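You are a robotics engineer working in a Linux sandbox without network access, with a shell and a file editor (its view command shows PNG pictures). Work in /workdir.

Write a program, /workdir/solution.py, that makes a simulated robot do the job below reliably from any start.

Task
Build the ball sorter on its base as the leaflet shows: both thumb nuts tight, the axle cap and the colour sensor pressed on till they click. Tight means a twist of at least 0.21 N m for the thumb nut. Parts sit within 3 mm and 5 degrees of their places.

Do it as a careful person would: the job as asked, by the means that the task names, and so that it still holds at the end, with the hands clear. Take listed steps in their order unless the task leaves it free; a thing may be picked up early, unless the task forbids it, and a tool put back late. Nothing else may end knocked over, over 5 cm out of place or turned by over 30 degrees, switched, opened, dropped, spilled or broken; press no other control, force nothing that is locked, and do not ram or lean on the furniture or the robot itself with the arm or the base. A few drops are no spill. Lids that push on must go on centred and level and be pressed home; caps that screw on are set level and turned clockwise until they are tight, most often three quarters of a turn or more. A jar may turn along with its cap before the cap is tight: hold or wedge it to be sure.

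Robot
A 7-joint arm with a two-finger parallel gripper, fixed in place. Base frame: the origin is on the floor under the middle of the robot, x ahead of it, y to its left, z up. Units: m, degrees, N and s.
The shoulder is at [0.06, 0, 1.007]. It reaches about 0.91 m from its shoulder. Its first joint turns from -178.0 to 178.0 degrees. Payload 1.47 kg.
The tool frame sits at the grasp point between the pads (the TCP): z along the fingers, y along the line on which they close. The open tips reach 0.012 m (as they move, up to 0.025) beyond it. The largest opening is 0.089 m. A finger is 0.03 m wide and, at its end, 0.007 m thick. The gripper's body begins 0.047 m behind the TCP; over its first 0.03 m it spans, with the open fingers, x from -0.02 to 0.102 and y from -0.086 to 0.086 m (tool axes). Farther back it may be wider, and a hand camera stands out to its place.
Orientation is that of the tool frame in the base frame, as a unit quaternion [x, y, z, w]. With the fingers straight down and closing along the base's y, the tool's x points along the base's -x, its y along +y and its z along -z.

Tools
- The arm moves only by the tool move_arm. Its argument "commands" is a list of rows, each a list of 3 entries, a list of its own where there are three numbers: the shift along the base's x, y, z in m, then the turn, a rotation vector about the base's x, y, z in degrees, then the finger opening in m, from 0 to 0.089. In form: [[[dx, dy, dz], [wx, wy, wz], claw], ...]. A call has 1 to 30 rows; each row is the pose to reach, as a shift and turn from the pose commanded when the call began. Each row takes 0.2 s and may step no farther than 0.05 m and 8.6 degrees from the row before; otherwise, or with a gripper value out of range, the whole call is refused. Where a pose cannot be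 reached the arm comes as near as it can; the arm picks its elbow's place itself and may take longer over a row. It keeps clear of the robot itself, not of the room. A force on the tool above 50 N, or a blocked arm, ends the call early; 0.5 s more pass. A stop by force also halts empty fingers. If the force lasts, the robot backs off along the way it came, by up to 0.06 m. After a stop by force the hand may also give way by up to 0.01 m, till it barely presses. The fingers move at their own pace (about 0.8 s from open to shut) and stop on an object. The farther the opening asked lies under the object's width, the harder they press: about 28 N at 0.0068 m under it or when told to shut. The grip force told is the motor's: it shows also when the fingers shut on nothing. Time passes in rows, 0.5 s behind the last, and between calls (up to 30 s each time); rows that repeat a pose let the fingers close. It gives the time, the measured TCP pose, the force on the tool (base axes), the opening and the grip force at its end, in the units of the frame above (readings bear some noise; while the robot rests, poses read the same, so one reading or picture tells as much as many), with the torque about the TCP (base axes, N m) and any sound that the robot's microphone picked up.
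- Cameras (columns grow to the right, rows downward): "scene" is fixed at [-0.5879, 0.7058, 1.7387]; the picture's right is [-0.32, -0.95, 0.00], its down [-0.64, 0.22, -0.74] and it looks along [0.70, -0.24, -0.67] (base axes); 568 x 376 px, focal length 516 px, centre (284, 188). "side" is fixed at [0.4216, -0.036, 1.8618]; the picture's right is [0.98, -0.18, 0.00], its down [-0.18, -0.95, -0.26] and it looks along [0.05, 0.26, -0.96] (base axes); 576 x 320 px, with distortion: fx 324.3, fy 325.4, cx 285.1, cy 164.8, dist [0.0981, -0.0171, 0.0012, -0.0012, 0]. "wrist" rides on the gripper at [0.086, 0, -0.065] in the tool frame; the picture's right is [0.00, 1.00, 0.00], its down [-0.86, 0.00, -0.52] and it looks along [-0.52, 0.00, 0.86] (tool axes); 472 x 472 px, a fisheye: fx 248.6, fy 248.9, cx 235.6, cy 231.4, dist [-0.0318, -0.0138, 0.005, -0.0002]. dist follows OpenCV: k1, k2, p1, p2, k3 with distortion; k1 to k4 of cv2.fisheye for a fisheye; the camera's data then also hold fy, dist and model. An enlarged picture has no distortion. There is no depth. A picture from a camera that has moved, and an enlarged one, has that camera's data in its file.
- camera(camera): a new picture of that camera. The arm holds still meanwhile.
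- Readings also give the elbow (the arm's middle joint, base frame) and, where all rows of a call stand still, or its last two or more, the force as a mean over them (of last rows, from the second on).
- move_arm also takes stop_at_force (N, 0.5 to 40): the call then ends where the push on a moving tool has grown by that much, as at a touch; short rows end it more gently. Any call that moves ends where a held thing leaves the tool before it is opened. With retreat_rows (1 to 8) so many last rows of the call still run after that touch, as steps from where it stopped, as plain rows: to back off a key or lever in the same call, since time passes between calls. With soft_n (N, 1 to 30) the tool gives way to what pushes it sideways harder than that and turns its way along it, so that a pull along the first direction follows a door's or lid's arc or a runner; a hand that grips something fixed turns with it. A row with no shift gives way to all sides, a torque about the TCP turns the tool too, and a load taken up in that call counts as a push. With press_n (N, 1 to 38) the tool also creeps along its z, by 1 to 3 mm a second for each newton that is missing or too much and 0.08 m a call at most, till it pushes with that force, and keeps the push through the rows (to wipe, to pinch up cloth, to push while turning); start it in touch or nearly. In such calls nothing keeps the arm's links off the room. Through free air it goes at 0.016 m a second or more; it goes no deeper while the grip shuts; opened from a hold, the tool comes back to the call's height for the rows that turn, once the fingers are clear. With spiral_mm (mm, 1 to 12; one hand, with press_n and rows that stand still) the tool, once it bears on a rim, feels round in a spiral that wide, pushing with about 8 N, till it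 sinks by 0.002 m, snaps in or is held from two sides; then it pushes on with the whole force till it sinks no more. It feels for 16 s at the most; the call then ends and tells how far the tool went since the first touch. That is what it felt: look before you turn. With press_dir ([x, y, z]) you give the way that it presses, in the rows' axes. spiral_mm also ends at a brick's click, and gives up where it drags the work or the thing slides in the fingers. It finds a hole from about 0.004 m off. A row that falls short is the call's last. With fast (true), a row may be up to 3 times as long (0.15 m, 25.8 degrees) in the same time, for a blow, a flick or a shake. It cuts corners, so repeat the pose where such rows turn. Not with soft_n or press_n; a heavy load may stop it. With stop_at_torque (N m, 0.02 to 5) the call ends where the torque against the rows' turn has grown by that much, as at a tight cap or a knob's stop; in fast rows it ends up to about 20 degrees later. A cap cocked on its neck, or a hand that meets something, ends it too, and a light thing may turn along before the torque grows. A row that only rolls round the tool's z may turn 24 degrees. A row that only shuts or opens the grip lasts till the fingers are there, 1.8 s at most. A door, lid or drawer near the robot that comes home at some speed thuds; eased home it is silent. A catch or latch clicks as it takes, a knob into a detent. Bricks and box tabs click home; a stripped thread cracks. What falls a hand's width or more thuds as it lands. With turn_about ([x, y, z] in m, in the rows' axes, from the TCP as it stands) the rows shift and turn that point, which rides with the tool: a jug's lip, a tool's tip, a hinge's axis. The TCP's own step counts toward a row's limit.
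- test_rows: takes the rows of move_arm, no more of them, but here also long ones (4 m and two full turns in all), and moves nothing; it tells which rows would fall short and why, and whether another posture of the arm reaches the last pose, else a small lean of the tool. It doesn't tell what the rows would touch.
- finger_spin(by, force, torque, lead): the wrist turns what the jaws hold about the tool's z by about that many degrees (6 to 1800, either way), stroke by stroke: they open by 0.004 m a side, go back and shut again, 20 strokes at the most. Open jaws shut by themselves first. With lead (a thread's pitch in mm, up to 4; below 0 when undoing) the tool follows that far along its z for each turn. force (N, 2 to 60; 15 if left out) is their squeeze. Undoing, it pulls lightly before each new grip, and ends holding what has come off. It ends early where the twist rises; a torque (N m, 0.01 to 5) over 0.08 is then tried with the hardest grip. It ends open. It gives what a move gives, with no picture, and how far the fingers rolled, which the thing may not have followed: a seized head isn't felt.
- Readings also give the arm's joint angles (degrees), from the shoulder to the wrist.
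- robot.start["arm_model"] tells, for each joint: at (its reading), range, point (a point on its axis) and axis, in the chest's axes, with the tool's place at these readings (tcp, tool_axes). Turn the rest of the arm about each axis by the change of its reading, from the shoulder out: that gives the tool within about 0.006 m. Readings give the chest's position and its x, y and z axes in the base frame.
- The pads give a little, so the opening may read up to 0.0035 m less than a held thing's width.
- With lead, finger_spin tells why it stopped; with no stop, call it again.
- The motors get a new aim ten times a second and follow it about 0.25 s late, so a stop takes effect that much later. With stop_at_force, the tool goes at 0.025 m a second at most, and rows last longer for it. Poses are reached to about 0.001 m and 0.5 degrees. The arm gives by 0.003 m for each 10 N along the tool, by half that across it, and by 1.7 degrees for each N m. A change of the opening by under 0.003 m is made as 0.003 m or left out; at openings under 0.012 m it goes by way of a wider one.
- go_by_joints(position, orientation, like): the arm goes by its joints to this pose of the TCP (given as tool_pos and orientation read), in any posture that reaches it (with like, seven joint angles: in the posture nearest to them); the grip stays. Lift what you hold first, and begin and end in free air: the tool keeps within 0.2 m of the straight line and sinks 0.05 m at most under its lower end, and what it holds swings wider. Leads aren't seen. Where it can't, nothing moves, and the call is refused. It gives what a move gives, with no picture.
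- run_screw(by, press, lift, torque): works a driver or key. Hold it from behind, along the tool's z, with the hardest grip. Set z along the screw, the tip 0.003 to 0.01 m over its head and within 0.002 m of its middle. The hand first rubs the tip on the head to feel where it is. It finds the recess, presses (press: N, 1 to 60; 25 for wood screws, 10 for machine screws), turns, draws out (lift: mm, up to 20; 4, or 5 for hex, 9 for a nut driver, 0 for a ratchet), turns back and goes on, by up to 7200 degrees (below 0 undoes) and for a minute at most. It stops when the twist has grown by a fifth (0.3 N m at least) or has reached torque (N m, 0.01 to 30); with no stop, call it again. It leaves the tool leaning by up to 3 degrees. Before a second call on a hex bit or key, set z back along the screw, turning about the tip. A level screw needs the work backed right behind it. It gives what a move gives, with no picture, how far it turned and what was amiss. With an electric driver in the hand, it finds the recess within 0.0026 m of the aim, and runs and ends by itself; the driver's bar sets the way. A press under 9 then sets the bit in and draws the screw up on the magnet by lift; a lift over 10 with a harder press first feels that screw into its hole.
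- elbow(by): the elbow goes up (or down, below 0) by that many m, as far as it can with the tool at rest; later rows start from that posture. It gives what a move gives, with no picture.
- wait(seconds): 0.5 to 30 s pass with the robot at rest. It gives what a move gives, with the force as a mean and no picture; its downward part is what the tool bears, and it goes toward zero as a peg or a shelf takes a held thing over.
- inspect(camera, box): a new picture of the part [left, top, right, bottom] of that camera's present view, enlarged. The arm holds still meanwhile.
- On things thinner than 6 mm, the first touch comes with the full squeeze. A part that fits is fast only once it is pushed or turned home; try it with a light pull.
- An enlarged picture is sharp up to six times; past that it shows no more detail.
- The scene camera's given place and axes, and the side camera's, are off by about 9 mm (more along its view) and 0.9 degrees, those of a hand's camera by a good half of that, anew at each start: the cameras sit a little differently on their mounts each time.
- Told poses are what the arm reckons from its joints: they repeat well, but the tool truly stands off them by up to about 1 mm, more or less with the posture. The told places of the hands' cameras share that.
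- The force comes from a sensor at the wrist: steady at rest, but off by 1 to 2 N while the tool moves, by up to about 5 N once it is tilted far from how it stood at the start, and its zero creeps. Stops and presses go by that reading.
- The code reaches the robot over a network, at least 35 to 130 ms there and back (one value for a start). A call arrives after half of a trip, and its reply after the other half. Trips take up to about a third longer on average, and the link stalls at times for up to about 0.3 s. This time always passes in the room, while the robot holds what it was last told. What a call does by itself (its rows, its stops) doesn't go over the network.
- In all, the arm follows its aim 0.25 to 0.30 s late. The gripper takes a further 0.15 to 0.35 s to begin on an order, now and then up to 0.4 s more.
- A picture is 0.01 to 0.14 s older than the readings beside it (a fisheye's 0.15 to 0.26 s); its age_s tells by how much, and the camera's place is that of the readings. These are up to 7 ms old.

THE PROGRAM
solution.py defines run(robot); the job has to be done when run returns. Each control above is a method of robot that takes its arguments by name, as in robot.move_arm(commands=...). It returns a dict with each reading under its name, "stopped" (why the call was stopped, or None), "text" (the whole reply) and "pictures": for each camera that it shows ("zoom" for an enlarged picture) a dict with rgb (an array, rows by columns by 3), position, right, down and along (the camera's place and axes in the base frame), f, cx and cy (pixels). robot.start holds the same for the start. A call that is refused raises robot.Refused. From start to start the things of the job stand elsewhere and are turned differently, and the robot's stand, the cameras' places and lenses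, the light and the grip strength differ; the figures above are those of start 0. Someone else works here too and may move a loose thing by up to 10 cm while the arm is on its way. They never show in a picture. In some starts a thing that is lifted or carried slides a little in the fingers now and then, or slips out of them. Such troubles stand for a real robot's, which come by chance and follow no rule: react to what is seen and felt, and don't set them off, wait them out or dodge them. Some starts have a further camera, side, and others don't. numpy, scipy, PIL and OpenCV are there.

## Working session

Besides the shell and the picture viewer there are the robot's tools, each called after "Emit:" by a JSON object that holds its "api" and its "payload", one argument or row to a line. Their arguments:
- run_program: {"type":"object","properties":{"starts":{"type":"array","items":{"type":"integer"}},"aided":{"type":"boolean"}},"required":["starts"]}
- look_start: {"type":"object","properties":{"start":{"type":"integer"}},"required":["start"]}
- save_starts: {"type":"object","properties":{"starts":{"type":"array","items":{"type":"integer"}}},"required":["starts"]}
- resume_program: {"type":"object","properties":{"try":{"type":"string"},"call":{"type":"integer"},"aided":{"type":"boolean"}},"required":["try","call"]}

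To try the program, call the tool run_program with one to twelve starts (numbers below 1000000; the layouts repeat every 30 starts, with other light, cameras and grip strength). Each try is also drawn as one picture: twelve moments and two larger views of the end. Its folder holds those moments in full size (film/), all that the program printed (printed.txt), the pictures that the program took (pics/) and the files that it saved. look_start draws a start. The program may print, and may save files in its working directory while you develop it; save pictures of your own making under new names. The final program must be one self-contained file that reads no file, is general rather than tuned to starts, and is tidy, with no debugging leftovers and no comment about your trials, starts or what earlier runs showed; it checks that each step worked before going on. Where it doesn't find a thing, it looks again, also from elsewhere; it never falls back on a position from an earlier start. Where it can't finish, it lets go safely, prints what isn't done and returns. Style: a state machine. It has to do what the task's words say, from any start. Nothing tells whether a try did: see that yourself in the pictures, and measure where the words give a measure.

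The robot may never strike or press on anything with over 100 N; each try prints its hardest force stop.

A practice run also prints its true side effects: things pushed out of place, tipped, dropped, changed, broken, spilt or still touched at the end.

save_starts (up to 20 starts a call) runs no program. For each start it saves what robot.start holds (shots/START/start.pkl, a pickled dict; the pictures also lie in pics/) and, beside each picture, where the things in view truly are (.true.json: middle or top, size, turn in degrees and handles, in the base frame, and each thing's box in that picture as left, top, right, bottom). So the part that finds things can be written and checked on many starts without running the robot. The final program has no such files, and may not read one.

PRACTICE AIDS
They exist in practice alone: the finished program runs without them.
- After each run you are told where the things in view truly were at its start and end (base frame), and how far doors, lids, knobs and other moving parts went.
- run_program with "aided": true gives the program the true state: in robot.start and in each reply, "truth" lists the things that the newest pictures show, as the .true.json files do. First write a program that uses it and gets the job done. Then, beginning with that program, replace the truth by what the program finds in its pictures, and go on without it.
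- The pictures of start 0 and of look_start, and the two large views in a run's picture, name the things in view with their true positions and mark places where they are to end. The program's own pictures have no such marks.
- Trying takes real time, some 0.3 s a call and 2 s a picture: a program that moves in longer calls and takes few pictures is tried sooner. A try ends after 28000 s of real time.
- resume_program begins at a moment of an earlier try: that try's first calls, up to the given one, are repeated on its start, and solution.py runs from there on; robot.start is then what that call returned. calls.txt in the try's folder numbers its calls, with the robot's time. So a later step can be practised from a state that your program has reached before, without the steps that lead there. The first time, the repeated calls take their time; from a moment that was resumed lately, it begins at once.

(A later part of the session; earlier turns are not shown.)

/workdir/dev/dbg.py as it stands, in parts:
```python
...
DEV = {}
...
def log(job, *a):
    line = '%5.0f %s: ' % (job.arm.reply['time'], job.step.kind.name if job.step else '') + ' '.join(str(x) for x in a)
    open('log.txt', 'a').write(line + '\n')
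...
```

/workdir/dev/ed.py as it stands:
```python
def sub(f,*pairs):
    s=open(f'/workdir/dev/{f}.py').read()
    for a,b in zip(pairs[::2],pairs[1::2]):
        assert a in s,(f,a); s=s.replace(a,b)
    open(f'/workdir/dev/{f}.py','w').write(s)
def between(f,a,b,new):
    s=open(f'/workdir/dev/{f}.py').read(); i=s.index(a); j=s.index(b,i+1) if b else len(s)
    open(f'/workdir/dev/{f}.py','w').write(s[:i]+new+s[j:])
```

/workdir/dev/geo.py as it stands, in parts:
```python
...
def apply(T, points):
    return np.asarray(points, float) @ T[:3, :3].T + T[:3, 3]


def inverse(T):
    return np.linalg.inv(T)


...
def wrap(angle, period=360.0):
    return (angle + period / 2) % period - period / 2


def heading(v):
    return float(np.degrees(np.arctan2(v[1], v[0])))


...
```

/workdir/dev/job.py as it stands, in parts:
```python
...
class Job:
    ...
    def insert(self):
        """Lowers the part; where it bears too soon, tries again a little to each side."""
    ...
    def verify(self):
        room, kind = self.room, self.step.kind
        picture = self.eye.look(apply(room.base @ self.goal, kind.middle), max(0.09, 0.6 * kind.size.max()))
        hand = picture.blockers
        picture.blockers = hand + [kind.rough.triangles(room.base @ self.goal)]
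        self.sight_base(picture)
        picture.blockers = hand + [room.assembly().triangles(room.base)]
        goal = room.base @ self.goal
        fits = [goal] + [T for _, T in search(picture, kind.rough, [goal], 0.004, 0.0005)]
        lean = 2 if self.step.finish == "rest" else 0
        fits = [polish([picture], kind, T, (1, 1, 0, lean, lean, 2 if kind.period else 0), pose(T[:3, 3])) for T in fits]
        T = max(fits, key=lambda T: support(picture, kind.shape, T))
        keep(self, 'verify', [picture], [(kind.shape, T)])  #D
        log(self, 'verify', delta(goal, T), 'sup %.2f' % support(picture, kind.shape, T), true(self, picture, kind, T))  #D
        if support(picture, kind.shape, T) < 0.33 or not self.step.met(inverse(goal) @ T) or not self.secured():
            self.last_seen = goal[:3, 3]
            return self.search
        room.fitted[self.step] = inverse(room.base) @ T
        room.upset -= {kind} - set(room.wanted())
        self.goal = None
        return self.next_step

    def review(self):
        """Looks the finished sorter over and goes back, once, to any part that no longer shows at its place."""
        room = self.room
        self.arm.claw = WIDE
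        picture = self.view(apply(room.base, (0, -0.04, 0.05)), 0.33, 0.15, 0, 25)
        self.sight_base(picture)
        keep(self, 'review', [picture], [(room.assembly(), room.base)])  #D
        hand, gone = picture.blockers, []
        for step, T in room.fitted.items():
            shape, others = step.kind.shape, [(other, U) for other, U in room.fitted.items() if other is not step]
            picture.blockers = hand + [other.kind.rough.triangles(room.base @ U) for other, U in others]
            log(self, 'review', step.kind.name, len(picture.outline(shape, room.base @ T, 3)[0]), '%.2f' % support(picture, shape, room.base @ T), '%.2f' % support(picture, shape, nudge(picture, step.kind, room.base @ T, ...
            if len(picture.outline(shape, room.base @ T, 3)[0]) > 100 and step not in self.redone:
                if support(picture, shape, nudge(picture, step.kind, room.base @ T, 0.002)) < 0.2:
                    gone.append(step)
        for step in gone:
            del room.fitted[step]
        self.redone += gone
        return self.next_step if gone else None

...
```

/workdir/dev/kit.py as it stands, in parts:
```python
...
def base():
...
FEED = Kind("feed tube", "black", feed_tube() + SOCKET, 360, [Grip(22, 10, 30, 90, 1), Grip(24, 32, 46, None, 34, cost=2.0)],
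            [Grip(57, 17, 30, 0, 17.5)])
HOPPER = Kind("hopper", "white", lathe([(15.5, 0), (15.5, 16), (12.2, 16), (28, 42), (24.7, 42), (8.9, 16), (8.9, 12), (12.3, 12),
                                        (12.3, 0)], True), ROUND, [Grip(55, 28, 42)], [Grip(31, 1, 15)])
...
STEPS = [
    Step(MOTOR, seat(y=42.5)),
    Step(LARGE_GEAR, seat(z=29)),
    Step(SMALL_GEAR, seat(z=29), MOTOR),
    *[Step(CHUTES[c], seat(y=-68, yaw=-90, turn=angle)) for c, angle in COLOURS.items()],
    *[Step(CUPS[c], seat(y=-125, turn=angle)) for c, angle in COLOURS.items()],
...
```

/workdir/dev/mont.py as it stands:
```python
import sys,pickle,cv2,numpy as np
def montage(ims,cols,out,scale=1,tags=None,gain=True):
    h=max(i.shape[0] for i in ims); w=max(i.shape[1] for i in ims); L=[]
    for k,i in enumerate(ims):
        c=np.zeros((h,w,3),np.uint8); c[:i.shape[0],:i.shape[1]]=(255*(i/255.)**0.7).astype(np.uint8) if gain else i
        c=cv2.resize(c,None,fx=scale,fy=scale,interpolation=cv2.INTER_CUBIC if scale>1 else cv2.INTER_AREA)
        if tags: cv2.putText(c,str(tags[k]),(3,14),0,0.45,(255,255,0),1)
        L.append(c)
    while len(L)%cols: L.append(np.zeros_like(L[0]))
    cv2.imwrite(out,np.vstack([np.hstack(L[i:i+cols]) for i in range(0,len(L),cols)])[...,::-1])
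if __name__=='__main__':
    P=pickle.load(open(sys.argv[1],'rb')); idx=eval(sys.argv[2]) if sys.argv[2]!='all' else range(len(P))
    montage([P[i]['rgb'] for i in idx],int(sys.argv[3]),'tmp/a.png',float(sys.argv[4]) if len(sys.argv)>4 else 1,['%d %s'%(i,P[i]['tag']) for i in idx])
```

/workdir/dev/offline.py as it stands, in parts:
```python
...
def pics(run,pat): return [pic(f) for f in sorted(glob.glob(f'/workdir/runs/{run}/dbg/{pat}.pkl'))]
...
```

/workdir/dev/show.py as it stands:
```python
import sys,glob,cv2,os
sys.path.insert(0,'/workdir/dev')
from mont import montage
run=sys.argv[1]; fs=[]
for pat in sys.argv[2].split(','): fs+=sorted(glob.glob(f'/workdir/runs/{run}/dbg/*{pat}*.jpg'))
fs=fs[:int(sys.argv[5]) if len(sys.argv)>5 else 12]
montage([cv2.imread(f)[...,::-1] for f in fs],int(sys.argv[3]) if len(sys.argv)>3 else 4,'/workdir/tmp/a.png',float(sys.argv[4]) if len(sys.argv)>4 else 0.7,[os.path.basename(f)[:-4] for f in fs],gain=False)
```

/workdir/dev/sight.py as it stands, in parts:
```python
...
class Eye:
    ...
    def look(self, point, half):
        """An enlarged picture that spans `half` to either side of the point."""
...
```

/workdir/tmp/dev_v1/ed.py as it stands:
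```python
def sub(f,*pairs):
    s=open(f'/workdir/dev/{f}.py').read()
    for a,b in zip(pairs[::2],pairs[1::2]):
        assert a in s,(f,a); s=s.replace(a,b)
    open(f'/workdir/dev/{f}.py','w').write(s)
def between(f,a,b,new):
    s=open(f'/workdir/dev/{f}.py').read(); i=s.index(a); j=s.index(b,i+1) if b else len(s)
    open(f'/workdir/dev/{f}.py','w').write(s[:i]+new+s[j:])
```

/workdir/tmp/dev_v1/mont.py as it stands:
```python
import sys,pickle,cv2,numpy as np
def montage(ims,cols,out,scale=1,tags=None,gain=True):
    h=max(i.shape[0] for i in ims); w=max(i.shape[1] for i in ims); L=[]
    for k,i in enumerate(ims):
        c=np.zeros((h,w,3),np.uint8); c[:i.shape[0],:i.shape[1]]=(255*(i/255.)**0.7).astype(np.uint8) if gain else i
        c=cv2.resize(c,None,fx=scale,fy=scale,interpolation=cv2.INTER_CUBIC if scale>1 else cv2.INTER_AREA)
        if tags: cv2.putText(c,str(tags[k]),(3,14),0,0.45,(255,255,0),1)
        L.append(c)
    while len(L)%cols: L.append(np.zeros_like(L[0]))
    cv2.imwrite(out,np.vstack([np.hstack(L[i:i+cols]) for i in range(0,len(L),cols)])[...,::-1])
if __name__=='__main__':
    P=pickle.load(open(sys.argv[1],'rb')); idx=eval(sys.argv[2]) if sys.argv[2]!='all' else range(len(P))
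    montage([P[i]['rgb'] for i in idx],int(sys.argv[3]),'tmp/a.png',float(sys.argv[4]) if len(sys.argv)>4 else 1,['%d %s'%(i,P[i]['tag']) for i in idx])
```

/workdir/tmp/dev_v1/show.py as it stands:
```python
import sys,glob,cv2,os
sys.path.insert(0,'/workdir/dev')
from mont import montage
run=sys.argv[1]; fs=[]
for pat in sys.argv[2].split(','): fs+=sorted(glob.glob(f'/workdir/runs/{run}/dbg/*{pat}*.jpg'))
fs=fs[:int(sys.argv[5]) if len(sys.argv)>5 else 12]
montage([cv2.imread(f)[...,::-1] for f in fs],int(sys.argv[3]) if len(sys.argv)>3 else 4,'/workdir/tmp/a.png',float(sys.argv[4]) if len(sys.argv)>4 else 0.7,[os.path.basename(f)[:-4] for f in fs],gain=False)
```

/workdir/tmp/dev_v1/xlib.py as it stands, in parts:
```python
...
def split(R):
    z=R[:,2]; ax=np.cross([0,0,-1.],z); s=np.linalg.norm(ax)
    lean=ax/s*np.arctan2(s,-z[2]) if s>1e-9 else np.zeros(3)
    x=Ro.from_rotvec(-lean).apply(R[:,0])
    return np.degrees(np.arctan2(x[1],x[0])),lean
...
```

View /workdir/tmp/b.png

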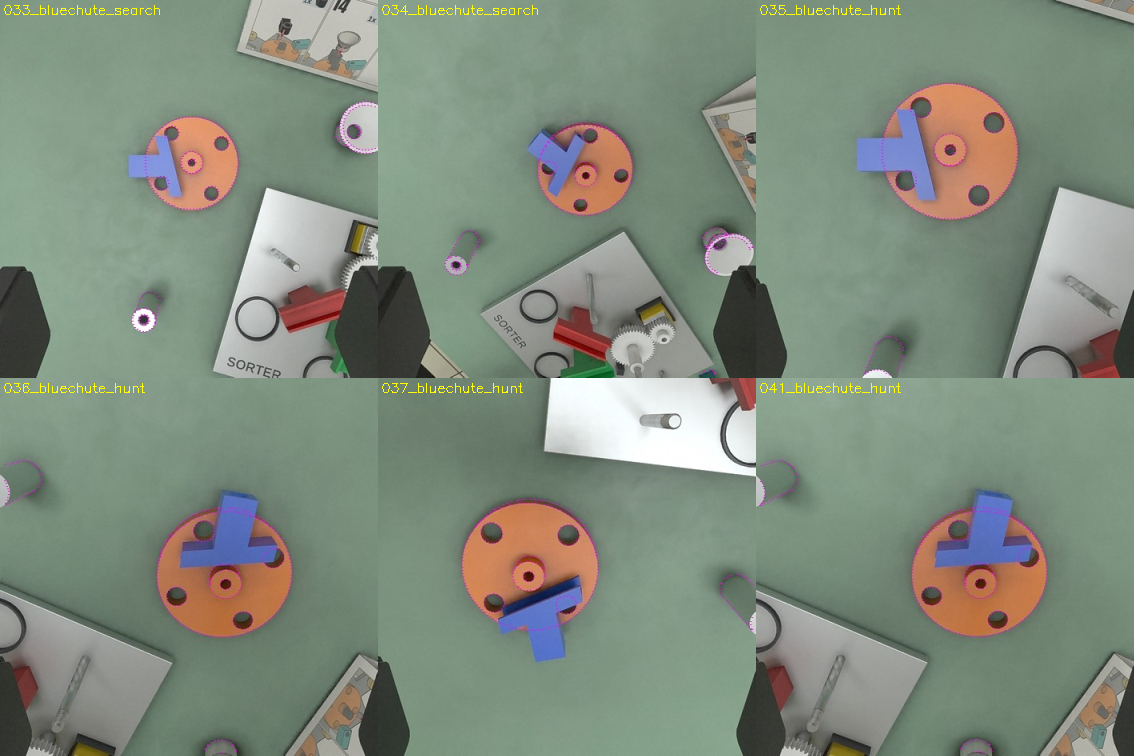

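View /workdir/tmp/a.png

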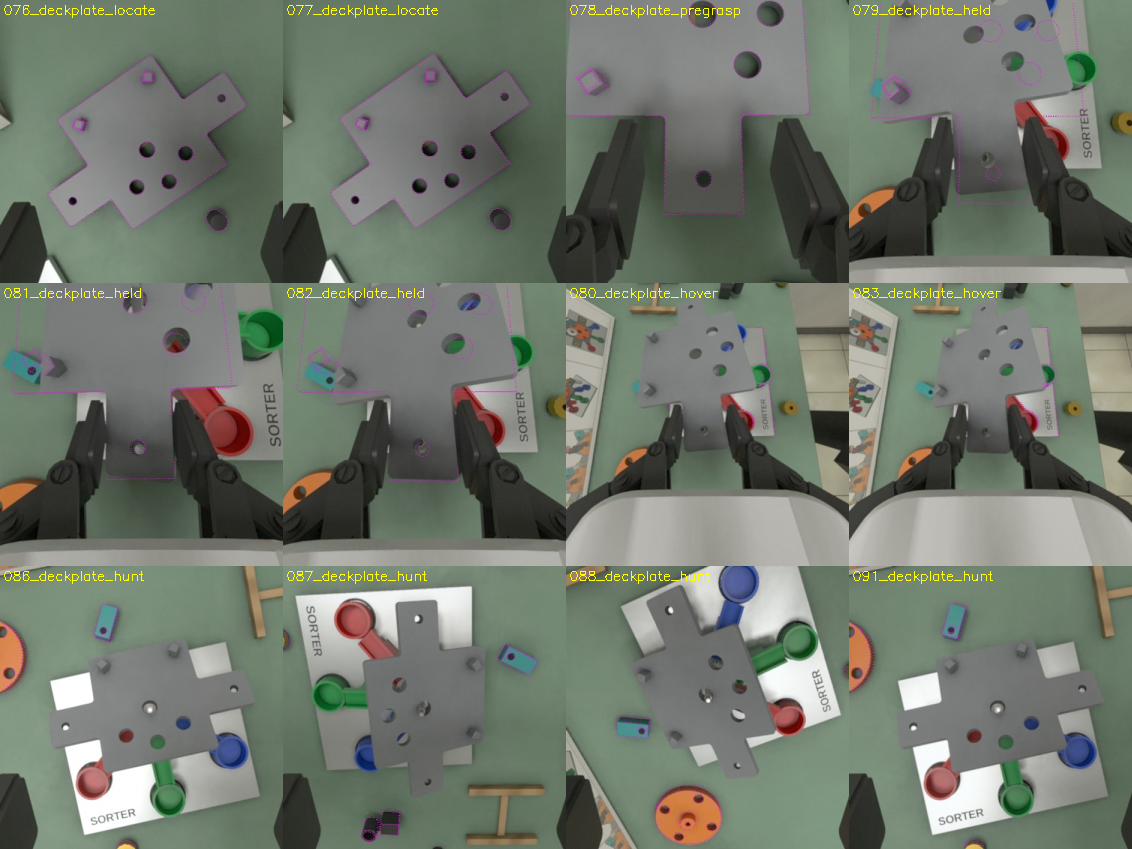

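```bash
cd /workdir && grep -h "deck plate: \(grasp\|held\|insert\|laid\|spiral\|at\)" runs/022_start{3,9,10,15}/log.txt runs/020*/log.txt | cut -c1-140; grep -c "slid!" runs/022*/log.txt; grep "slid!\|probe\|spiral\|twist \|not there\|wrong\|blocked\|go failed" runs/022_start{3,9,10,15}/log.txt | cut -c10-170; grep -l "leant" runs/*/log.txt; ls runs/022_start13/film; grep -n " 41[5-9]\.[0-9]* s" runs/022_start13/calls.txt | cut -c1-150
```

```text
  639 deck plate: at [0.861 0.144 0.766] tilt 0 free [('deck plate', 0.7)] TRUE d [0.3, 1.3, -0.6] tilt 0
  639 deck plate: grasp deck plate direct w 44 cost 7.3 lean 16 roll -57
  657 deck plate: held (-0.7 0.3 -0.1 | 0.0 0.3 -0.0) sup 0.70 TRUE d [0.4, 0.7, -0.4] tilt 0
  664 deck plate: insert entry 47.0 (1.8 -1.0 -8.0 | -0.1 0.1 0.2) F [0.6, 1.2, 0.1] stopped in row 22: t base (-0.2 0.2 -0.1 | 0.0 0.0 -0.0
  727 deck plate: at [0.563 0.321 0.829] tilt 12 free [('deck plate', 0.64)] TRUE d [0.3, 1.5, -0.4] tilt 12
  727 deck plate: grasp deck plate direct w 44 cost 4.4 lean 12 roll -71
  746 deck plate: held (-1.7 0.2 0.0 | -0.1 -0.1 0.1) sup 0.61 TRUE d [0.6, 0.9, -0.3] tilt 0
  754 deck plate: insert entry 47.0 (-0.5 -0.5 -8.5 | 0.1 0.1 0.0) F [0.3, 0.4, -0.1] stopped in row 22: t base (0.2 0.3 -0.2 | 0.0 0.0 -0.0
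  570 deck plate: at [0.893 0.028 0.752] tilt 0 free [('deck plate', 0.51)] TRUE d [0.9, 2.0, -1.3] tilt 0
  570 deck plate: grasp deck plate direct w 44 cost 6.3 lean 8 roll -1
  589 deck plate: held (0.1 0.0 0.1 | 0.0 -0.1 0.2) sup 0.60 TRUE d [0.2, -1.7, -0.2] tilt 0
  598 deck plate: insert entry 47.0 (-0.6 0.1 0.1 | 0.0 -0.0 0.0) F [-0.7, -0.7, 0.3] stopped in row 28: t base (-0.3 0.6 -0.3 | 0.0 0.0 -0.
  581 deck plate: at [0.627 0.283 0.763] tilt 6 free [('deck plate', 0.67)] TRUE d [-1.9, 0.2, 0.6] tilt 6
  581 deck plate: grasp deck plate direct w 44 cost 3.7 lean 6 roll 22
  601 deck plate: held (-0.5 0.7 0.1 | -0.1 -0.1 0.0) sup 0.58 TRUE d [-2.2, -0.8, 0.6] tilt 0
  609 deck plate: insert entry 47.0 (-0.6 0.4 0.5 | -0.0 0.1 -0.1) F [-0.6, -0.2, 0.8] stopped in row 27: t base (0.3 0.2 -0.2 | 0.0 0.0 0.0
  595 deck plate: at [0.858 0.141 0.766] tilt 0 free [('deck plate', 0.73)] TRUE d [-0.3, 1.9, -1.0] tilt 0
  595 deck plate: grasp deck plate direct w 44 cost 9.2 lean 24 roll -67
  615 deck plate: held (-1.7 0.3 -0.1 | 0.1 0.8 -0.3) sup 0.60 TRUE d [-0.1, 0.6, -1.2] tilt 0
  622 deck plate: insert entry 47.0 (2.7 -0.7 -7.9 | 0.0 0.3 0.1) F [0.1, 0.3, 0.7] stopped in row 21: t base (-0.6 0.2 -0.1 | 0.0 0.0 -0.0)
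  565 deck plate: at [0.627 0.283 0.763] tilt 6 free [('deck plate', 0.61)] TRUE d [-2.2, 0.0, 0.8] tilt 6
  565 deck plate: grasp deck plate direct w 44 cost 3.7 lean 6 roll 22
  584 deck plate: held (-0.1 0.6 0.1 | -0.0 0.2 0.2) sup 0.57 TRUE d [-2.1, -0.5, 0.4] tilt 1
  592 deck plate: insert entry 47.0 (-0.4 0.7 0.4 | -0.0 -0.1 -0.0) F [-2.2, -2.6, 10.2]  base (0.0 0.0 -0.0 | 0.0 0.0 0.0) 0.76
  655 deck plate: at [ 0.596 -0.412  0.765] tilt 0 free [('deck plate', 0.56)] TRUE d [1.2, 0.7, -0.3] tilt 0
  655 deck plate: grasp deck plate direct w 44 cost 3.0 lean 0 roll 45
  674 deck plate: held (-0.3 0.5 -0.1 | -0.1 0.6 0.1) sup 0.58 TRUE d [2.0, 0.2, -0.9] tilt 0
  679 deck plate: insert entry 47.0 (0.2 -1.0 -23.5 | 0.1 0.4 0.2) F [-0.2, 0.5, 0.5] stopped in row 15: t base (0.0 0.0 0.0 | 0.0 0.0 0.0) 
  687 deck plate: spiral (-0.7 1.2 0.8 | 0.3 -0.1 0.1)
  718 deck plate: at [0.856 0.158 0.765] tilt 0 free [('deck plate', 0.58)] TRUE d [-1.5, 3.5, 0.1] tilt 0
  718 deck plate: grasp deck plate direct w 44 cost 9.0 lean 16 roll -61
  736 deck plate: held (-0.5 0.7 -0.0 | 0.0 -0.8 -0.1) sup 0.71 TRUE d [-0.9, 2.5, 0.4] tilt 1
  744 deck plate: insert entry 47.0 (0.1 -0.6 0.3 | 0.2 0.1 0.1) F [0.2, 0.4, -1.0] stopped in row 28: t base (-1.0 -1.3 -0.2 | 0.0 0.0 0.0)
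  499 deck plate: at [ 0.609 -0.574  0.761] tilt 6 free [('deck plate', 0.57)] TRUE d [-1.0, -1.3, 0.9] tilt 6
  499 deck plate: grasp deck plate  w 10 cost 7.3 lean 18 roll -65
  526 deck plate: laid deck plate tilt 0 lean 24 (0.7 0.1 -0.4 | 0.4 -0.1 -0.0) 
  542 deck plate: at [0.426 0.192 0.751] tilt 0 free [('deck plate', 0.75)] TRUE d [0.2, -0.6, -0.2] tilt 0
  542 deck plate: grasp deck plate direct w 44 cost 2.8 lean 0 roll 47
  564 deck plate: held (-1.3 -0.1 0.0 | -0.0 -0.2 0.2) sup 0.69 TRUE d [0.6, -1.5, 0.9] tilt 0
  573 deck plate: insert entry 47.0 (0.4 -0.2 0.8 | -0.0 -0.2 -0.1) F [-0.5, 0.6, 0.9] stopped in row 28: t base (-0.3 0.3 0.5 | 0.0 0.0 -0.
  608 deck plate: at [0.899 0.117 0.762] tilt 8 free [('deck plate', 0.58)] TRUE d [0.3, 1.9, 1.8] tilt 9
  608 deck plate: grasp deck plate direct w 44 cost 9.4 lean 39 roll 45
  629 deck plate: held (0.9 0.2 0.0 | 0.1 -0.3 -0.2) sup 0.58 TRUE d [0.8, 0.6, -0.5] tilt 1
  635 deck plate: insert entry 47.0 (4.4 -0.9 -5.9 | -0.1 0.6 0.4) F [-0.8, 0.3, 1.3] stopped in row 22: t base (-0.5 -0.0 0.1 | 0.0 0.0 -0.
  640 deck plate: spiral (-2.1 -0.7 -1.0 | -0.2 0.1 -0.3)
  560 deck plate: at [0.907 0.213 0.763] tilt 6 free [('deck plate', 0.66)] TRUE d [-0.8, 1.7, 1.2] tilt 6
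  560 deck plate: grasp deck plate direct w 44 cost 8.7 lean 34 roll -5
  579 deck plate: held (0.4 -0.0 0.0 | 0.1 -0.4 -0.5) sup 0.52 TRUE d [-0.4, 0.9, 0.2] tilt 0
  585 deck plate: insert entry 47.0 (16.0 -0.8 -18.2 | -0.0 0.2 0.1) F [-0.5, 1.5, 0.6] stopped in row 16: t base (-0.1 -0.0 0.2 | 0.0 0.0 -
  590 deck plate: spiral (-0.8 -1.6 -2.3 | 0.2 0.1 -0.0)
runs/022_start10/log.txt:5
runs/022_start11/log.txt:3
runs/022_start13/log.txt:0
runs/022_start15/log.txt:10
runs/022_start3/log.txt:2
runs/022_start9/log.txt:5
start3/log.txt:  142 motor: not there
start3/log.txt:  184 motor: probe -1 0 (-0.1 -0.2 0.1 | -0.2 -0.1 -0.1)
start3/log.txt:  219 large gear: slid! (0.1 0.3 -1.1 | 0.1 -0.6 -4.0) sup 0.56 TRUE d [0.5, 0.3, -0.9] tilt 0
start3/log.txt:  580 pillar: slid! (0.1 0.3 -0.6 | -0.0 -0.3 -0.0) sup 0.84 TRUE d [0.7, 1.1, -0.4] tilt 0
start3/log.txt:  670 deck plate: probe -1 0 (-0.7 0.4 -1.2 | 0.3 0.3 0.1)
start3/log.txt:  758 deck plate: probe -1 0 (-0.7 -0.3 -8.3 | 0.1 0.1 0.0)
start3/log.txt:  761 deck plate: probe 1 0 (-0.4 0.0 -8.5 | -0.1 -0.3 -0.1)
start3/log.txt:  765 deck plate: probe 0 1 (-0.3 -0.5 -8.5 | -0.1 -0.3 -0.2)
start3/log.txt:  769 deck plate: probe 0 -1 (-0.7 0.3 -8.3 | 0.1 0.1 0.1)
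start3/log.txt:  774 deck plate: probe -2 0 (-1.6 -1.2 -0.1 | -0.1 0.1 0.1)
start3/log.txt:  981 thumb nut: spin (0.8 0.1 0.4 | 0.5 -0.9 44.6) 183.0 the twist at the wrist rose to the torque asked for
start3/log.txt: 1013 thumb nut: probe -1 0 (-1.0 -0.9 -0.1 | -0.1 0.3 -0.2)
start3/log.txt: 1186 thumb nut: spin (0.5 -0.7 -0.9 | 0.0 -0.0 25.0) 192.0 the twist at the wrist rose to the torque asked for
start9/log.txt:   21 : go failed None (-15.0 9.0 3.9 | 0.7 2.3 9.0) [46.5, 62.8, 16.9, 24.1, -23.8, 103.3, -36.6]
start9/log.txt:  139 motor: not there
start9/log.txt:  179 motor: probe -1 0 (-0.4 -0.1 -0.1 | 0.1 0.1 0.3)
start9/log.txt:  290 red chute: slid! (-1.1 -0.0 4.2 | 0.0 -3.2 0.2) sup 0.76 TRUE d [0.7, -0.3, 0.2] tilt 3
start9/log.txt:  328 green chute: slid! (-1.3 -0.1 4.8 | -0.1 1.7 0.2) sup 0.74 TRUE d [0.4, 0.5, -0.3] tilt 2
start9/log.txt:  642 thumb nut: probe -1 0 (-1.1 0.1 0.0 | -0.0 -0.1 -0.2)
start9/log.txt:  815 thumb nut: spin (-0.2 0.1 -0.4 | -0.1 -0.0 -26.5) 205.0 the twist at the wrist rose to the torque asked for
start9/log.txt:  840 thumb nut: slid! (-1.1 -0.1 0.9 | -0.0 0.3 -0.1) sup 0.68 
start9/log.txt: 1020 thumb nut: spin (0.2 0.2 0.2 | 0.4 -0.1 -29.1) 205.0 the twist at the wrist rose to the torque asked for
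start9/log.txt: 1080 axle cap: slid! (-1.8 -0.0 1.2 | 0.0 1.0 -0.0) sup 0.89 
start9/log.txt: 1091 axle cap: probe -1 0 (-0.8 -0.1 0.9 | -0.3 0.2 0.2)
start9/log.txt: 1259 feed tube: slid! (3.8 0.3 7.6 | 0.0 -20.0 0.2) sup 0.34 TRUE d [2.2, 0.8, -1.8] tilt 26
start10/log.txt:  159 motor: probe -1 0 (-0.1 0.2 -0.2 | 0.1 -0.3 -0.3)
start10/log.txt:  459 green cup: probe -1 0 (-0.1 0.4 0.2 | 0.2 -0.2 0.3)
start10/log.txt:  601 deck plate: slid! (-1.0 0.6 0.8 | -0.1 0.2 -0.2) sup 0.66 TRUE d [-2.3, -0.3, 0.9] tilt 0
start10/log.txt:  635 thumb nut: slid! (-2.0 0.6 1.2 | 0.0 0.4 -0.0) sup 0.64 
start10/log.txt:  818 thumb nut: spin (-0.5 -0.6 -4.3 | 0.3 0.2 -16.9) 213.0 the twist at the wrist rose to the torque asked for
start10/log.txt:  843 thumb nut: slid! (-2.3 0.5 1.7 | -0.0 0.3 0.2) sup 0.65 
start10/log.txt: 1020 thumb nut: spin (-0.6 -0.4 -5.1 | 0.1 0.4 36.3) 183.0 the twist at the wrist rose to the torque asked for
start10/log.txt: 1081 axle cap: slid! (-1.3 0.5 1.4 | -0.0 -1.8 -0.0) sup 0.86 
start10/log.txt: 1163 colour sensor: slid! (-0.3 0.7 -0.2 | 0.0 1.2 -0.2) sup 0.69 
start10/log.txt: 1302 hopper: go failed stopped in row 22: the arm was blocked (hand on something outside); the commanded pose is now the measured one (64.0 -71.
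start10/log.txt: 1313 hopper: go failed None (11.3 -18.2 -63.1 | -4.7 -7.7 2.9) [35.0, 71.6, 56.8, 24.2, 4.4, 82.9, -80.1]
start15/log.txt:  163 motor: probe -1 0 (-0.3 -0.2 0.4 | -0.1 -0.3 0.1)
start15/log.txt:  326 green chute: slid! (-0.7 0.7 -0.9 | -0.1 0.1 0.1) sup 0.74 TRUE d [-0.2, 1.5, -1.1] tilt 0
start15/log.txt:  374 blue chute: probe -1 0 (-1.8 -0.5 -12.4 | -0.1 -0.3 -0.1)
start15/log.txt:  377 blue chute: probe 1 0 (1.8 -0.7 -14.5 | 0.3 -0.0 -0.1)
start15/log.txt:  381 blue chute: probe 0 1 (-2.2 0.1 -12.5 | 0.0 0.0 -0.2)
start15/log.txt:  384 blue chute: probe 0 -1 (1.3 0.1 -14.6 | -0.1 -0.1 0.4)
start15/log.txt:  390 blue chute: probe -2 0 (-2.2 -0.1 0.5 | 0.0 -0.3 -0.2)
start15/log.txt:  422 red cup: slid! (-0.6 0.7 -0.8 | 0.0 0.0 -0.1) sup 0.79 TRUE d [0.5, 1.0, -1.2] tilt 0
start15/log.txt:  536 pillar: slid! (-0.0 0.7 -0.6 | -0.1 -0.3 0.0) sup 0.81 TRUE d [-0.7, 1.3, -0.8] tilt 0
start15/log.txt:  573 pillar: slid! (0.1 0.7 -0.6 | 0.0 -0.2 0.0) sup 0.83 TRUE d [-0.5, 1.5, -0.9] tilt 0
start15/log.txt:  615 deck plate: slid! (-1.3 0.3 -0.9 | 0.0 0.4 -0.4) sup 0.70 TRUE d [-0.2, 0.5, -1.5] tilt 0
start15/log.txt:  627 deck plate: probe -1 0 (-0.5 -0.3 -0.5 | -0.1 0.3 0.0)
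start15/log.txt:  659 thumb nut: not there
start15/log.txt:  864 thumb nut: spin (0.5 -0.7 -1.2 | -0.4 0.7 43.3) 204.0 the twist at the wrist rose to the torque asked for
start15/log.txt: 1069 thumb nut: spin (0.3 -0.7 -2.2 | 0.3 -0.2 37.1) 205.0 the twist at the wrist rose to the torque asked for
start15/log.txt: 1095 pocket disc: slid! (0.2 0.8 -0.7 | -0.0 0.2 -0.0) sup 0.87 TRUE d [-0.4, 1.6, -1.4] tilt 0
start15/log.txt: 1132 axle cap: slid! (-1.3 0.7 0.4 | 0.0 1.3 -0.0) sup 0.89 
start15/log.txt: 1178 sensor bracket: slid! (0.1 0.7 -0.8 | 0.1 0.1 -0.3) sup 0.85 TRUE d [-0.3, 1.3, -1.3] tilt 0
start15/log.txt: 1218 colour sensor: slid! (-0.3 0.7 -0.5 | -0.0 0.9 -0.0) sup 0.80 
start15/log.txt: 1229 colour sensor: probe -1 0 (-0.5 -0.2 -1.9 | 0.0 0.4 -0.0)
start15/log.txt: 1313 hopper: slid! (0.9 0.8 -0.9 | -0.2 -0.1 -0.0) sup 0.68 TRUE d [0.2, 1.2, -1.3] tilt 0
runs/022_start10/log.txt
runs/022_start13/log.txt
00_0s.png
01_27s.png
02_63s.png
03_91s.png
04_145s.png
05_188s.png
06_225s.png
07_284s.png
08_358s.png
09_475s.png
10_603s.png
11_755s.png
190:190 416.7 s move_arm
191:191 416.8 s inspect
192:192 417.8 s move_arm
193:193 418.8 s move_arm
```

View /workdir/runs/022_start13/film.png

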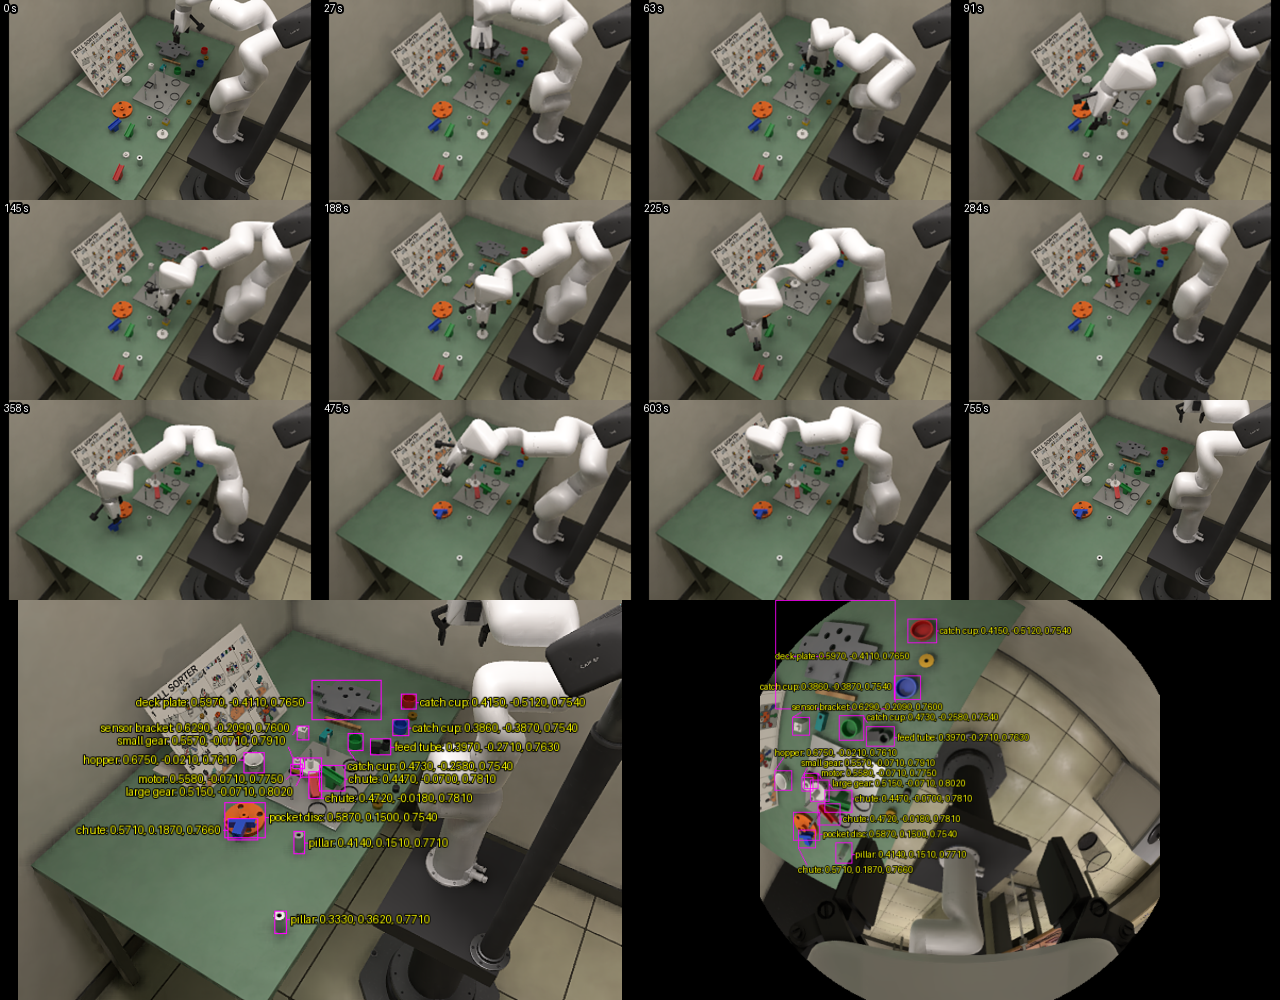

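```bash
cd /workdir && awk '$1>=1270' runs/022_start10/log.txt | cut -c1-260 | grep -v "review\|! hardest" | head -24; echo; awk '$1>=655 && $1<=730' runs/022_start3/log.txt | cut -c1-200; echo; awk '$1>=1240 && $1<1300' runs/022_start9/log.txt | cut -c1-200
```

```text
 1302    ! the wrist leant on something, up to 47 N / hardest press of base, trunk or arm so far: 47 N / stops so far: 1
 1302 hopper: go failed stopped in row 22: the arm was blocked (hand on something outside); the commanded pose is now the measured one (64.0 -71.8 84.6 | 4.2 -13.6 22.3) [-26.5, 57.6, 44.7, 50.0, 17.4, 74.1, -59.9]
 1313    ! out of reach, approached as far as the arm can: row 4 (row 4: the arm is stretched; short by 0.031 m and 5.0 degrees) / hardest press of base, trunk or arm so far: 47 N / stops so far: 1
 1313 hopper: go failed None (11.3 -18.2 -63.1 | -4.7 -7.7 2.9) [35.0, 71.6, 56.8, 24.2, 4.4, 82.9, -80.1]
 1313 hopper: unwind [35.0, 71.6, 56.8, 24.2, 4.4, 82.9, -80.1]

  657 deck plate: held (-0.7 0.3 -0.1 | 0.0 0.3 -0.0) sup 0.70 TRUE d [0.4, 0.7, -0.4] tilt 0
  657 deck plate: slid? (-0.7 0.3 -0.1 | 0.0 0.3 -0.0) sup 0.70 TRUE d [0.4, 0.8, -0.5] tilt 0
  664 deck plate: insert entry 47.0 (1.8 -1.0 -8.0 | -0.1 0.1 0.2) F [0.6, 1.2, 0.1] stopped in row 22: t base (-0.2 0.2 -0.1 | 0.0 0.0 -0.0) 0.74
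  670 deck plate: probe -1 0 (-0.7 0.4 -1.2 | 0.3 0.3 0.1)
  672 deck plate: verify (-0.2 -0.0 0.0 | 0.0 0.0 -0.0) sup 0.29 TRUE d [1.9, 2.2, 3.4] tilt 12
  699 deck plate: search [(array([0.563, 0.322, 0.83 ]), 12, True, 0.59)]
  727 deck plate: at [0.563 0.321 0.829] tilt 12 free [('deck plate', 0.64)] TRUE d [0.3, 1.5, -0.4] tilt 12
  727 deck plate: grasp deck plate direct w 44 cost 4.4 lean 12 roll -71

 1241 feed tube: at [0.63  0.184 0.763] tilt 0  [('feed tube', 0.59)] TRUE d [0.5, -0.3, -0.2] tilt 0
 1241 feed tube: grasp feed tube direct w 22 cost 3.3 lean 8 roll -30
 1247 feed tube: pre (-0.3 -0.1 0.0 | 0.0 0.0 -0.0) sup 0.74 J [27.9, 36.2, -13.5, 88.6, 12.9, 63.6, 22.3]
 1259 feed tube: held (-5.1 2.4 -0.0 | 0.0 0.1 0.1) sup 0.18 TRUE d [2.8, -7.2, -16.6] tilt 26
 1259 feed tube: slid! (3.8 0.3 7.6 | 0.0 -20.0 0.2) sup 0.34 TRUE d [2.2, 0.8, -1.8] tilt 26
 1269 feed tube: laid feed tube tilt 0 lean 12 (0.1 -0.6 -2.1 | 0.2 0.1 0.1) stopped in row 10: the force o
 1280 feed tube: at [0.616 0.086 0.763] tilt 0  [('feed tube', 0.57)] TRUE d [0.9, -0.3, -0.2] tilt 0
 1280 feed tube: grasp feed tube direct w 22 cost 2.8 lean 8 roll 91
 1288 feed tube: pre (-0.5 0.9 0.0 | 0.0 0.0 0.0) sup 0.74 J [17.7, 27.2, -11.4, 104.1, 17.4, 50.6, -101.6]
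```

```bash
cd /workdir && python3 tmp/q1.py 022; grep -h "hopper: verify\|feed tube: verify\|bracket: verify" runs/022*/log.txt | cut -c1-150; grep -h " cal " runs/022*/log.txt | cut -c1-150
```

```text
_start10 verify mean [-1.02 -0.48  0.73] sd [0.37 0.24 0.27]
   held-verify in tool x,y, z up [-0.07 -0.34 -0.52] [0.55 0.35 0.54]
_start11 verify mean [ 0.62  1.11 -0.09] sd [0.29 0.6  0.33]
   held-verify in tool x,y, z up [ 0.51 -0.08  0.32] [0.51 0.35 0.55]
_start13 verify mean [0.43 0.43 0.01] sd [0.18 0.43 0.17]
   held-verify in tool x,y, z up [ 0.09 -0.36 -0.13] [0.55 0.29 0.34]
_start15 verify mean [-0.13  1.43 -0.81] sd [0.36 0.28 0.35]
   held-verify in tool x,y, z up [ 0.34  0.   -0.04] [0.51 0.3  0.42]
2_start3 verify mean [ 0.41  1.12 -0.06] sd [0.37 0.32 0.24]
   held-verify in tool x,y, z up [0.18 0.15 0.01] [0.27 0.29 0.4 ]
2_start9 verify mean [ 0.29 -0.52 -0.44] sd [0.55 0.35 0.54]
   held-verify in tool x,y, z up [ 0.24 -0.23  0.29] [0.47 0.42 0.44]
motor 6 [ 0.63 -0.17  0.41] [0.44 0.17 0.63]
large gear 6 [ 0.24 -0.23 -0.07] [0.43 0.47 0.46]
small gear 6 [ 0.29 -0.2   0.32] [0.37 0.37 0.52]
chute 17 [ 0.27 -0.12  0.04] [0.58 0.43 0.55]
cup 15 [0.31 0.04 0.09] [0.36 0.38 0.38]
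pillar 10 [-0.12 -0.21 -0.38] [0.51 0.26 0.59]
deck plate 5 [ 0.2  -0.14 -0.16] [0.56 0.58 0.34]
pocket disc 4 [ 0.15 -0.22 -0.26] [0.25 0.17 0.34]
sensor bracket 4 [-0.15 -0.07 -0.23] [0.39 0.16 0.26]
feed tube 3 [ 0.58 -0.28  0.43] [0.28 0.4  0.27]
hopper 3 [-0.3   0.11 -0.66] [0.34 0.32 0.37]
 1139 sensor bracket: verify (-0.1 0.2 0.0 | 0.0 0.0 0.0) sup 0.65 TRUE d [-1.7, -0.6, 0.8] tilt 0
 1230 feed tube: verify (-0.4 0.4 0.0 | 0.0 0.0 0.3) sup 0.66 TRUE d [-1.1, -0.8, 1.1] tilt 0
 1264 hopper: verify (1.5 -3.1 0.0 | 2.4 0.6 0.0) sup 0.67 TRUE d [-1.3, -0.4, -1.0] tilt 4
 1189 sensor bracket: verify (-0.3 0.3 0.0 | 0.0 0.0 -0.1) sup 0.65 TRUE d [-0.6, 2.2, -1.0] tilt 0
 1289 feed tube: verify (-0.5 -0.2 0.0 | 0.0 0.0 -0.1) sup 0.74 TRUE d [-0.2, 1.3, -0.9] tilt 0
 1323 hopper: verify (1.4 -2.7 0.0 | 1.0 0.5 0.0) sup 0.50 TRUE d [-1.5, 0.7, -1.8] tilt 4
 1376 hopper: verify (0.3 0.1 -0.0 | 0.1 0.3 -0.0) sup 0.78 TRUE d [-0.7, 0.9, -0.7] tilt 4
 1307 sensor bracket: verify (-0.3 0.2 0.0 | 0.0 0.0 -0.3) sup 0.59 TRUE d [0.1, 1.2, 0.2] tilt 0
 1141 sensor bracket: verify (-0.2 -0.3 0.0 | 0.0 0.0 0.2) sup 0.63 TRUE d [0.4, -0.5, -0.2] tilt 0
 1311 feed tube: verify (-0.5 -0.3 0.0 | 0.0 0.0 0.1) sup 0.68 TRUE d [-0.1, -0.7, -0.8] tilt 0
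 1344 hopper: verify (1.0 -0.8 0.0 | 2.3 1.1 0.0) sup 0.76 TRUE d [-0.3, -0.1, -1.5] tilt 3
   52 : cal [0.45   0.4216 0.7515] [-1.9  2.7 -8.2] [0.68, 0.74, 0.64, 0.69, 0.76]
   53 : cal [0.554  0.314  0.7518] [-4.5  2.  -2.1] [0.67, 0.73, 0.66, 0.64, 0.73]
   56 : cal [ 0.5144 -0.0704  0.7523] [-1.2  0.3  2.8] [0.73, 0.76, 0.71, 0.72, 0.77]
   53 : cal [0.5906 0.2782 0.7527] [ 0.6 -4.3 -4.6] [0.71, 0.77, 0.73, 0.69, 0.78]
   52 : cal [0.5545 0.3137 0.7521] [ 2.3  3.6 -3.4] [0.68, 0.77, 0.71, 0.7, 0.76]
   52 : cal [0.5541 0.3856 0.7522] [-0.6 -2.6  1. ] [0.67, 0.74, 0.69, 0.6, 0.75]
```

```bash
cd /workdir && cat >> dev/dbg.py <<'EOF'

def report(job, tag='', names=('feed tube', 'hopper')):
    room = job.room
    p = job.eye.look(apply(room.base, (0, 0, 0.06)), 0.2); th = p.truth
    if not th: return
    if isinstance(th, dict): th = th.get('things') or sum((v if isinstance(v, list) else v.get('things', []) for v in th.values()), [])
    nominal = {}; R = []
    for s in STEPS:
        T = (nominal[s.carrier] if s.carrier else np.eye(4)) @ s.place; nominal[s.kind] = T
        m = apply(room.base @ T, s.kind.middle)
        c = [t for t in th if t['name'].split()[-1] == s.kind.name.split()[-1] and np.linalg.norm(t['centre'] - m) < 0.012]
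        if c:
            t = min(c, key=lambda t: np.linalg.norm(t['centre'] - m)); d = (t['centre'] - m) @ room.base[:3, :3] * 1000
            R.append((s.kind.name, d, t['tilt'], T, wrap(t.get('turn', t.get('yaw', 0)) - heading((room.base @ T)[:, 0]), 90)))
    ref = [r[1] for r in R if r[0] in ('pocket disc', 'large gear', 'deck plate', 'pillar')]
    off = np.mean(ref, 0) if ref else 0
    log(job, 'report', tag, '; '.join('%s %s t%s y%.0f' % (n, ((d - off) @ T[:3, :3]).round(1).tolist(), t, y) for n, d, t, T, y in R if names is None and (np.linalg.norm(d - off) > 1.2 or t > 1) or names and n in names))
EOF
python3 - <<'EOF'
import sys; sys.path.insert(0,'/workdir/dev')
from offline import *
p=pics('022_start15','*hopper_verify')[-1]
th=p.truth
print(type(th), th if not isinstance(th,(list,dict)) else (list(th.keys()) if isinstance(th,dict) else [t for t in th if t['name'] in('hopper','feed tube')]))
print([t['name'] for t in th] if isinstance(th,list) else '')
EOF
```

```text
<class 'list'> [{'name': 'feed tube', 'centre': [0.6, 0.335, 0.845], 'size': [0.057, 0.024, 0.046], 'yaw': -100.0, 'tilt': 4, 'foot_top_z': [0.82, 0.87]}, {'name': 'hopper', 'centre': [0.597, 0.316, 0.876], 'size': [0.056, 0.056, 0.042], 'yaw': 1.0, 'tilt': 4, 'foot_top_z': [0.852, 0.899]}]
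['motor', 'small gear', 'large gear', 'chute', 'catch cup', 'chute', 'catch cup', 'chute', 'catch cup', 'pillar', 'pillar', 'deck plate', 'pocket disc', 'feed tube', 'hopper', 'sensor bracket']
```

```bash
cd /workdir && python3 - <<'EOF'
import sys; sys.path.insert(0,'dev')
from ed import *
sub('job','''        room.fitted[self.step] = inverse(room.base) @ T
        room.upset''','''        if kind in (FEED, HOPPER): report(self)  #D
        room.fitted[self.step] = inverse(room.base) @ T
        room.upset''',
'''            self.last_seen = goal[:3, 3]
            return self.search''','''            self.last_seen = goal[:3, 3]
            if kind is HOPPER and DEV.get('snug') is not None: report(self); self.robot.wait(seconds=20); report(self); return None  #D
            return self.search''',
'''        for step in gone:
            del''','''        report(self, 'end', None)  #D
        for step in gone:
            del''')
EOF
python3 dev/build.py resume 022_start15 18 "{'snug':1.2}"
```

```text
time 1249.2
['500 1249.2 s move_arm', '501 1249.3 s inspect']
```

Emit:
{"api": "resume_program", "payload": {
  "try": "022_start15",
  "call": 501,
  "aided": true
}}

```text
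start 15: the program ran to its end; ended at 1331 s after 48 calls; force stops 0; side effects: none; picture: runs/023_start15/film.png
truly, at the start (base frame, m): motor middle [0.357, 0.202, 0.763], turned -23.0 degrees; small gear middle [0.422, 0.415, 0.75], turned 88.0 degrees; large gear middle [0.249, 0.632, 0.761], turned -104.0 degrees; chute middle [0.375, 0.337, 0.769], turned 14.0 degrees; catch cup middle [0.727, -0.14, 0.754], turned -128.0 degrees; chute middle [0.192, 0.411, 0.769], turned -28.0 degrees; catch cup middle [0.497, 0.089, 0.754], turned 37.0 degrees; chute middle [0.402, 0.497, 0.769], turned 96.0 degrees; catch cup middle [0.656, -0.043, 0.754], turned 140.0 degrees; pillar middle [0.277, 0.37, 0.771], turned -30.0 degrees; pillar middle [0.477, 0.45, 0.771], turned 81.0 degrees; deck plate middle [0.858, 0.143, 0.765], turned -43.0 degrees; pocket disc middle [0.581, 0.573, 0.754], turned -142.0 degrees; feed tube middle [0.558, 0.013, 0.763], turned 144.0 degrees; hopper middle [0.386, 0.616, 0.761], turned 26.0 degrees; sensor bracket middle [0.756, 0.26, 0.76], turned -157.0 degrees
truly, at the end (base frame, m): motor middle [0.621, 0.31, 0.775], turned -45.0 degrees; small gear middle [0.621, 0.31, 0.791], turned 66.0 degrees; large gear middle [0.591, 0.279, 0.802], turned -146.0 degrees; chute middle [0.523, 0.285, 0.781], turned 175.0 degrees; catch cup middle [0.467, 0.29, 0.766], turned -103.0 degrees; chute middle [0.543, 0.232, 0.781], turned -135.0 degrees; catch cup middle [0.503, 0.191, 0.766], turned 51.0 degrees; chute middle [0.596, 0.212, 0.781], turned -85.0 degrees; catch cup middle [0.602, 0.154, 0.766], turned 53.0 degrees; pillar middle [0.522, 0.349, 0.783], turned -60.0 degrees; pillar middle [0.66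, 0.21, 0.783], turned 51.0 degrees; deck plate middle [0.598, 0.286, 0.825], turned -45.0 degrees; pocket disc middle [0.591, 0.279, 0.837], turned -145.0 degrees; feed tube middle [0.6, 0.335, 0.845], turned -100.0 degrees; hopper middle [0.597, 0.317, 0.876], turned 1.0 degrees; sensor bracket middle [0.662, 0.291, 0.842], turned -170.0 degrees
```

```bash
cd /workdir && grep "report\|insert\|verify" runs/023_start15/log.txt | cut -c1-200; python3 dev/show.py 023_start15 feedtube_held,feedtube_verify,hopper_held,hopper_verify 4 0.65 4
```

```text
 1284 feed tube: insert entry 15.0 (-0.0 0.5 0.2 | -0.2 -0.2 0.0) F [-3.8, -2.4, 8.3]  base (-0.1 -0.2 -0.4 | 0.0 0.0 -0.0) 0.74
 1289 feed tube: verify (-0.4 -0.4 0.0 | 0.0 0.0 -0.1) sup 0.75 TRUE d [-0.0, 1.3, -0.7] tilt 0
 1289 feed tube: report  feed tube [0.8, -0.1, 0.0] t0 y0
 1319 hopper: insert entry 12.0 (0.2 -0.4 -0.5 | -0.2 0.1 -0.1) F [-0.3, 0.2, -0.2]  base (-0.0 -0.0 0.1 | 0.0 0.0 0.0) 0.70
 1322 hopper: verify (0.9 -0.9 0.0 | 3.3 0.6 -0.0) sup 0.74 TRUE d [-1.1, 0.5, -1.9] tilt 3
 1322 hopper: report  feed tube [2.0, -0.9, 0.0] t3 y0; hopper [3.7, -0.7, -1.0] t3 y11
 1328 : report end feed tube [2.0, -0.9, 0.0] t3 y0; hopper [3.7, -0.7, -1.0] t3 y11
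```

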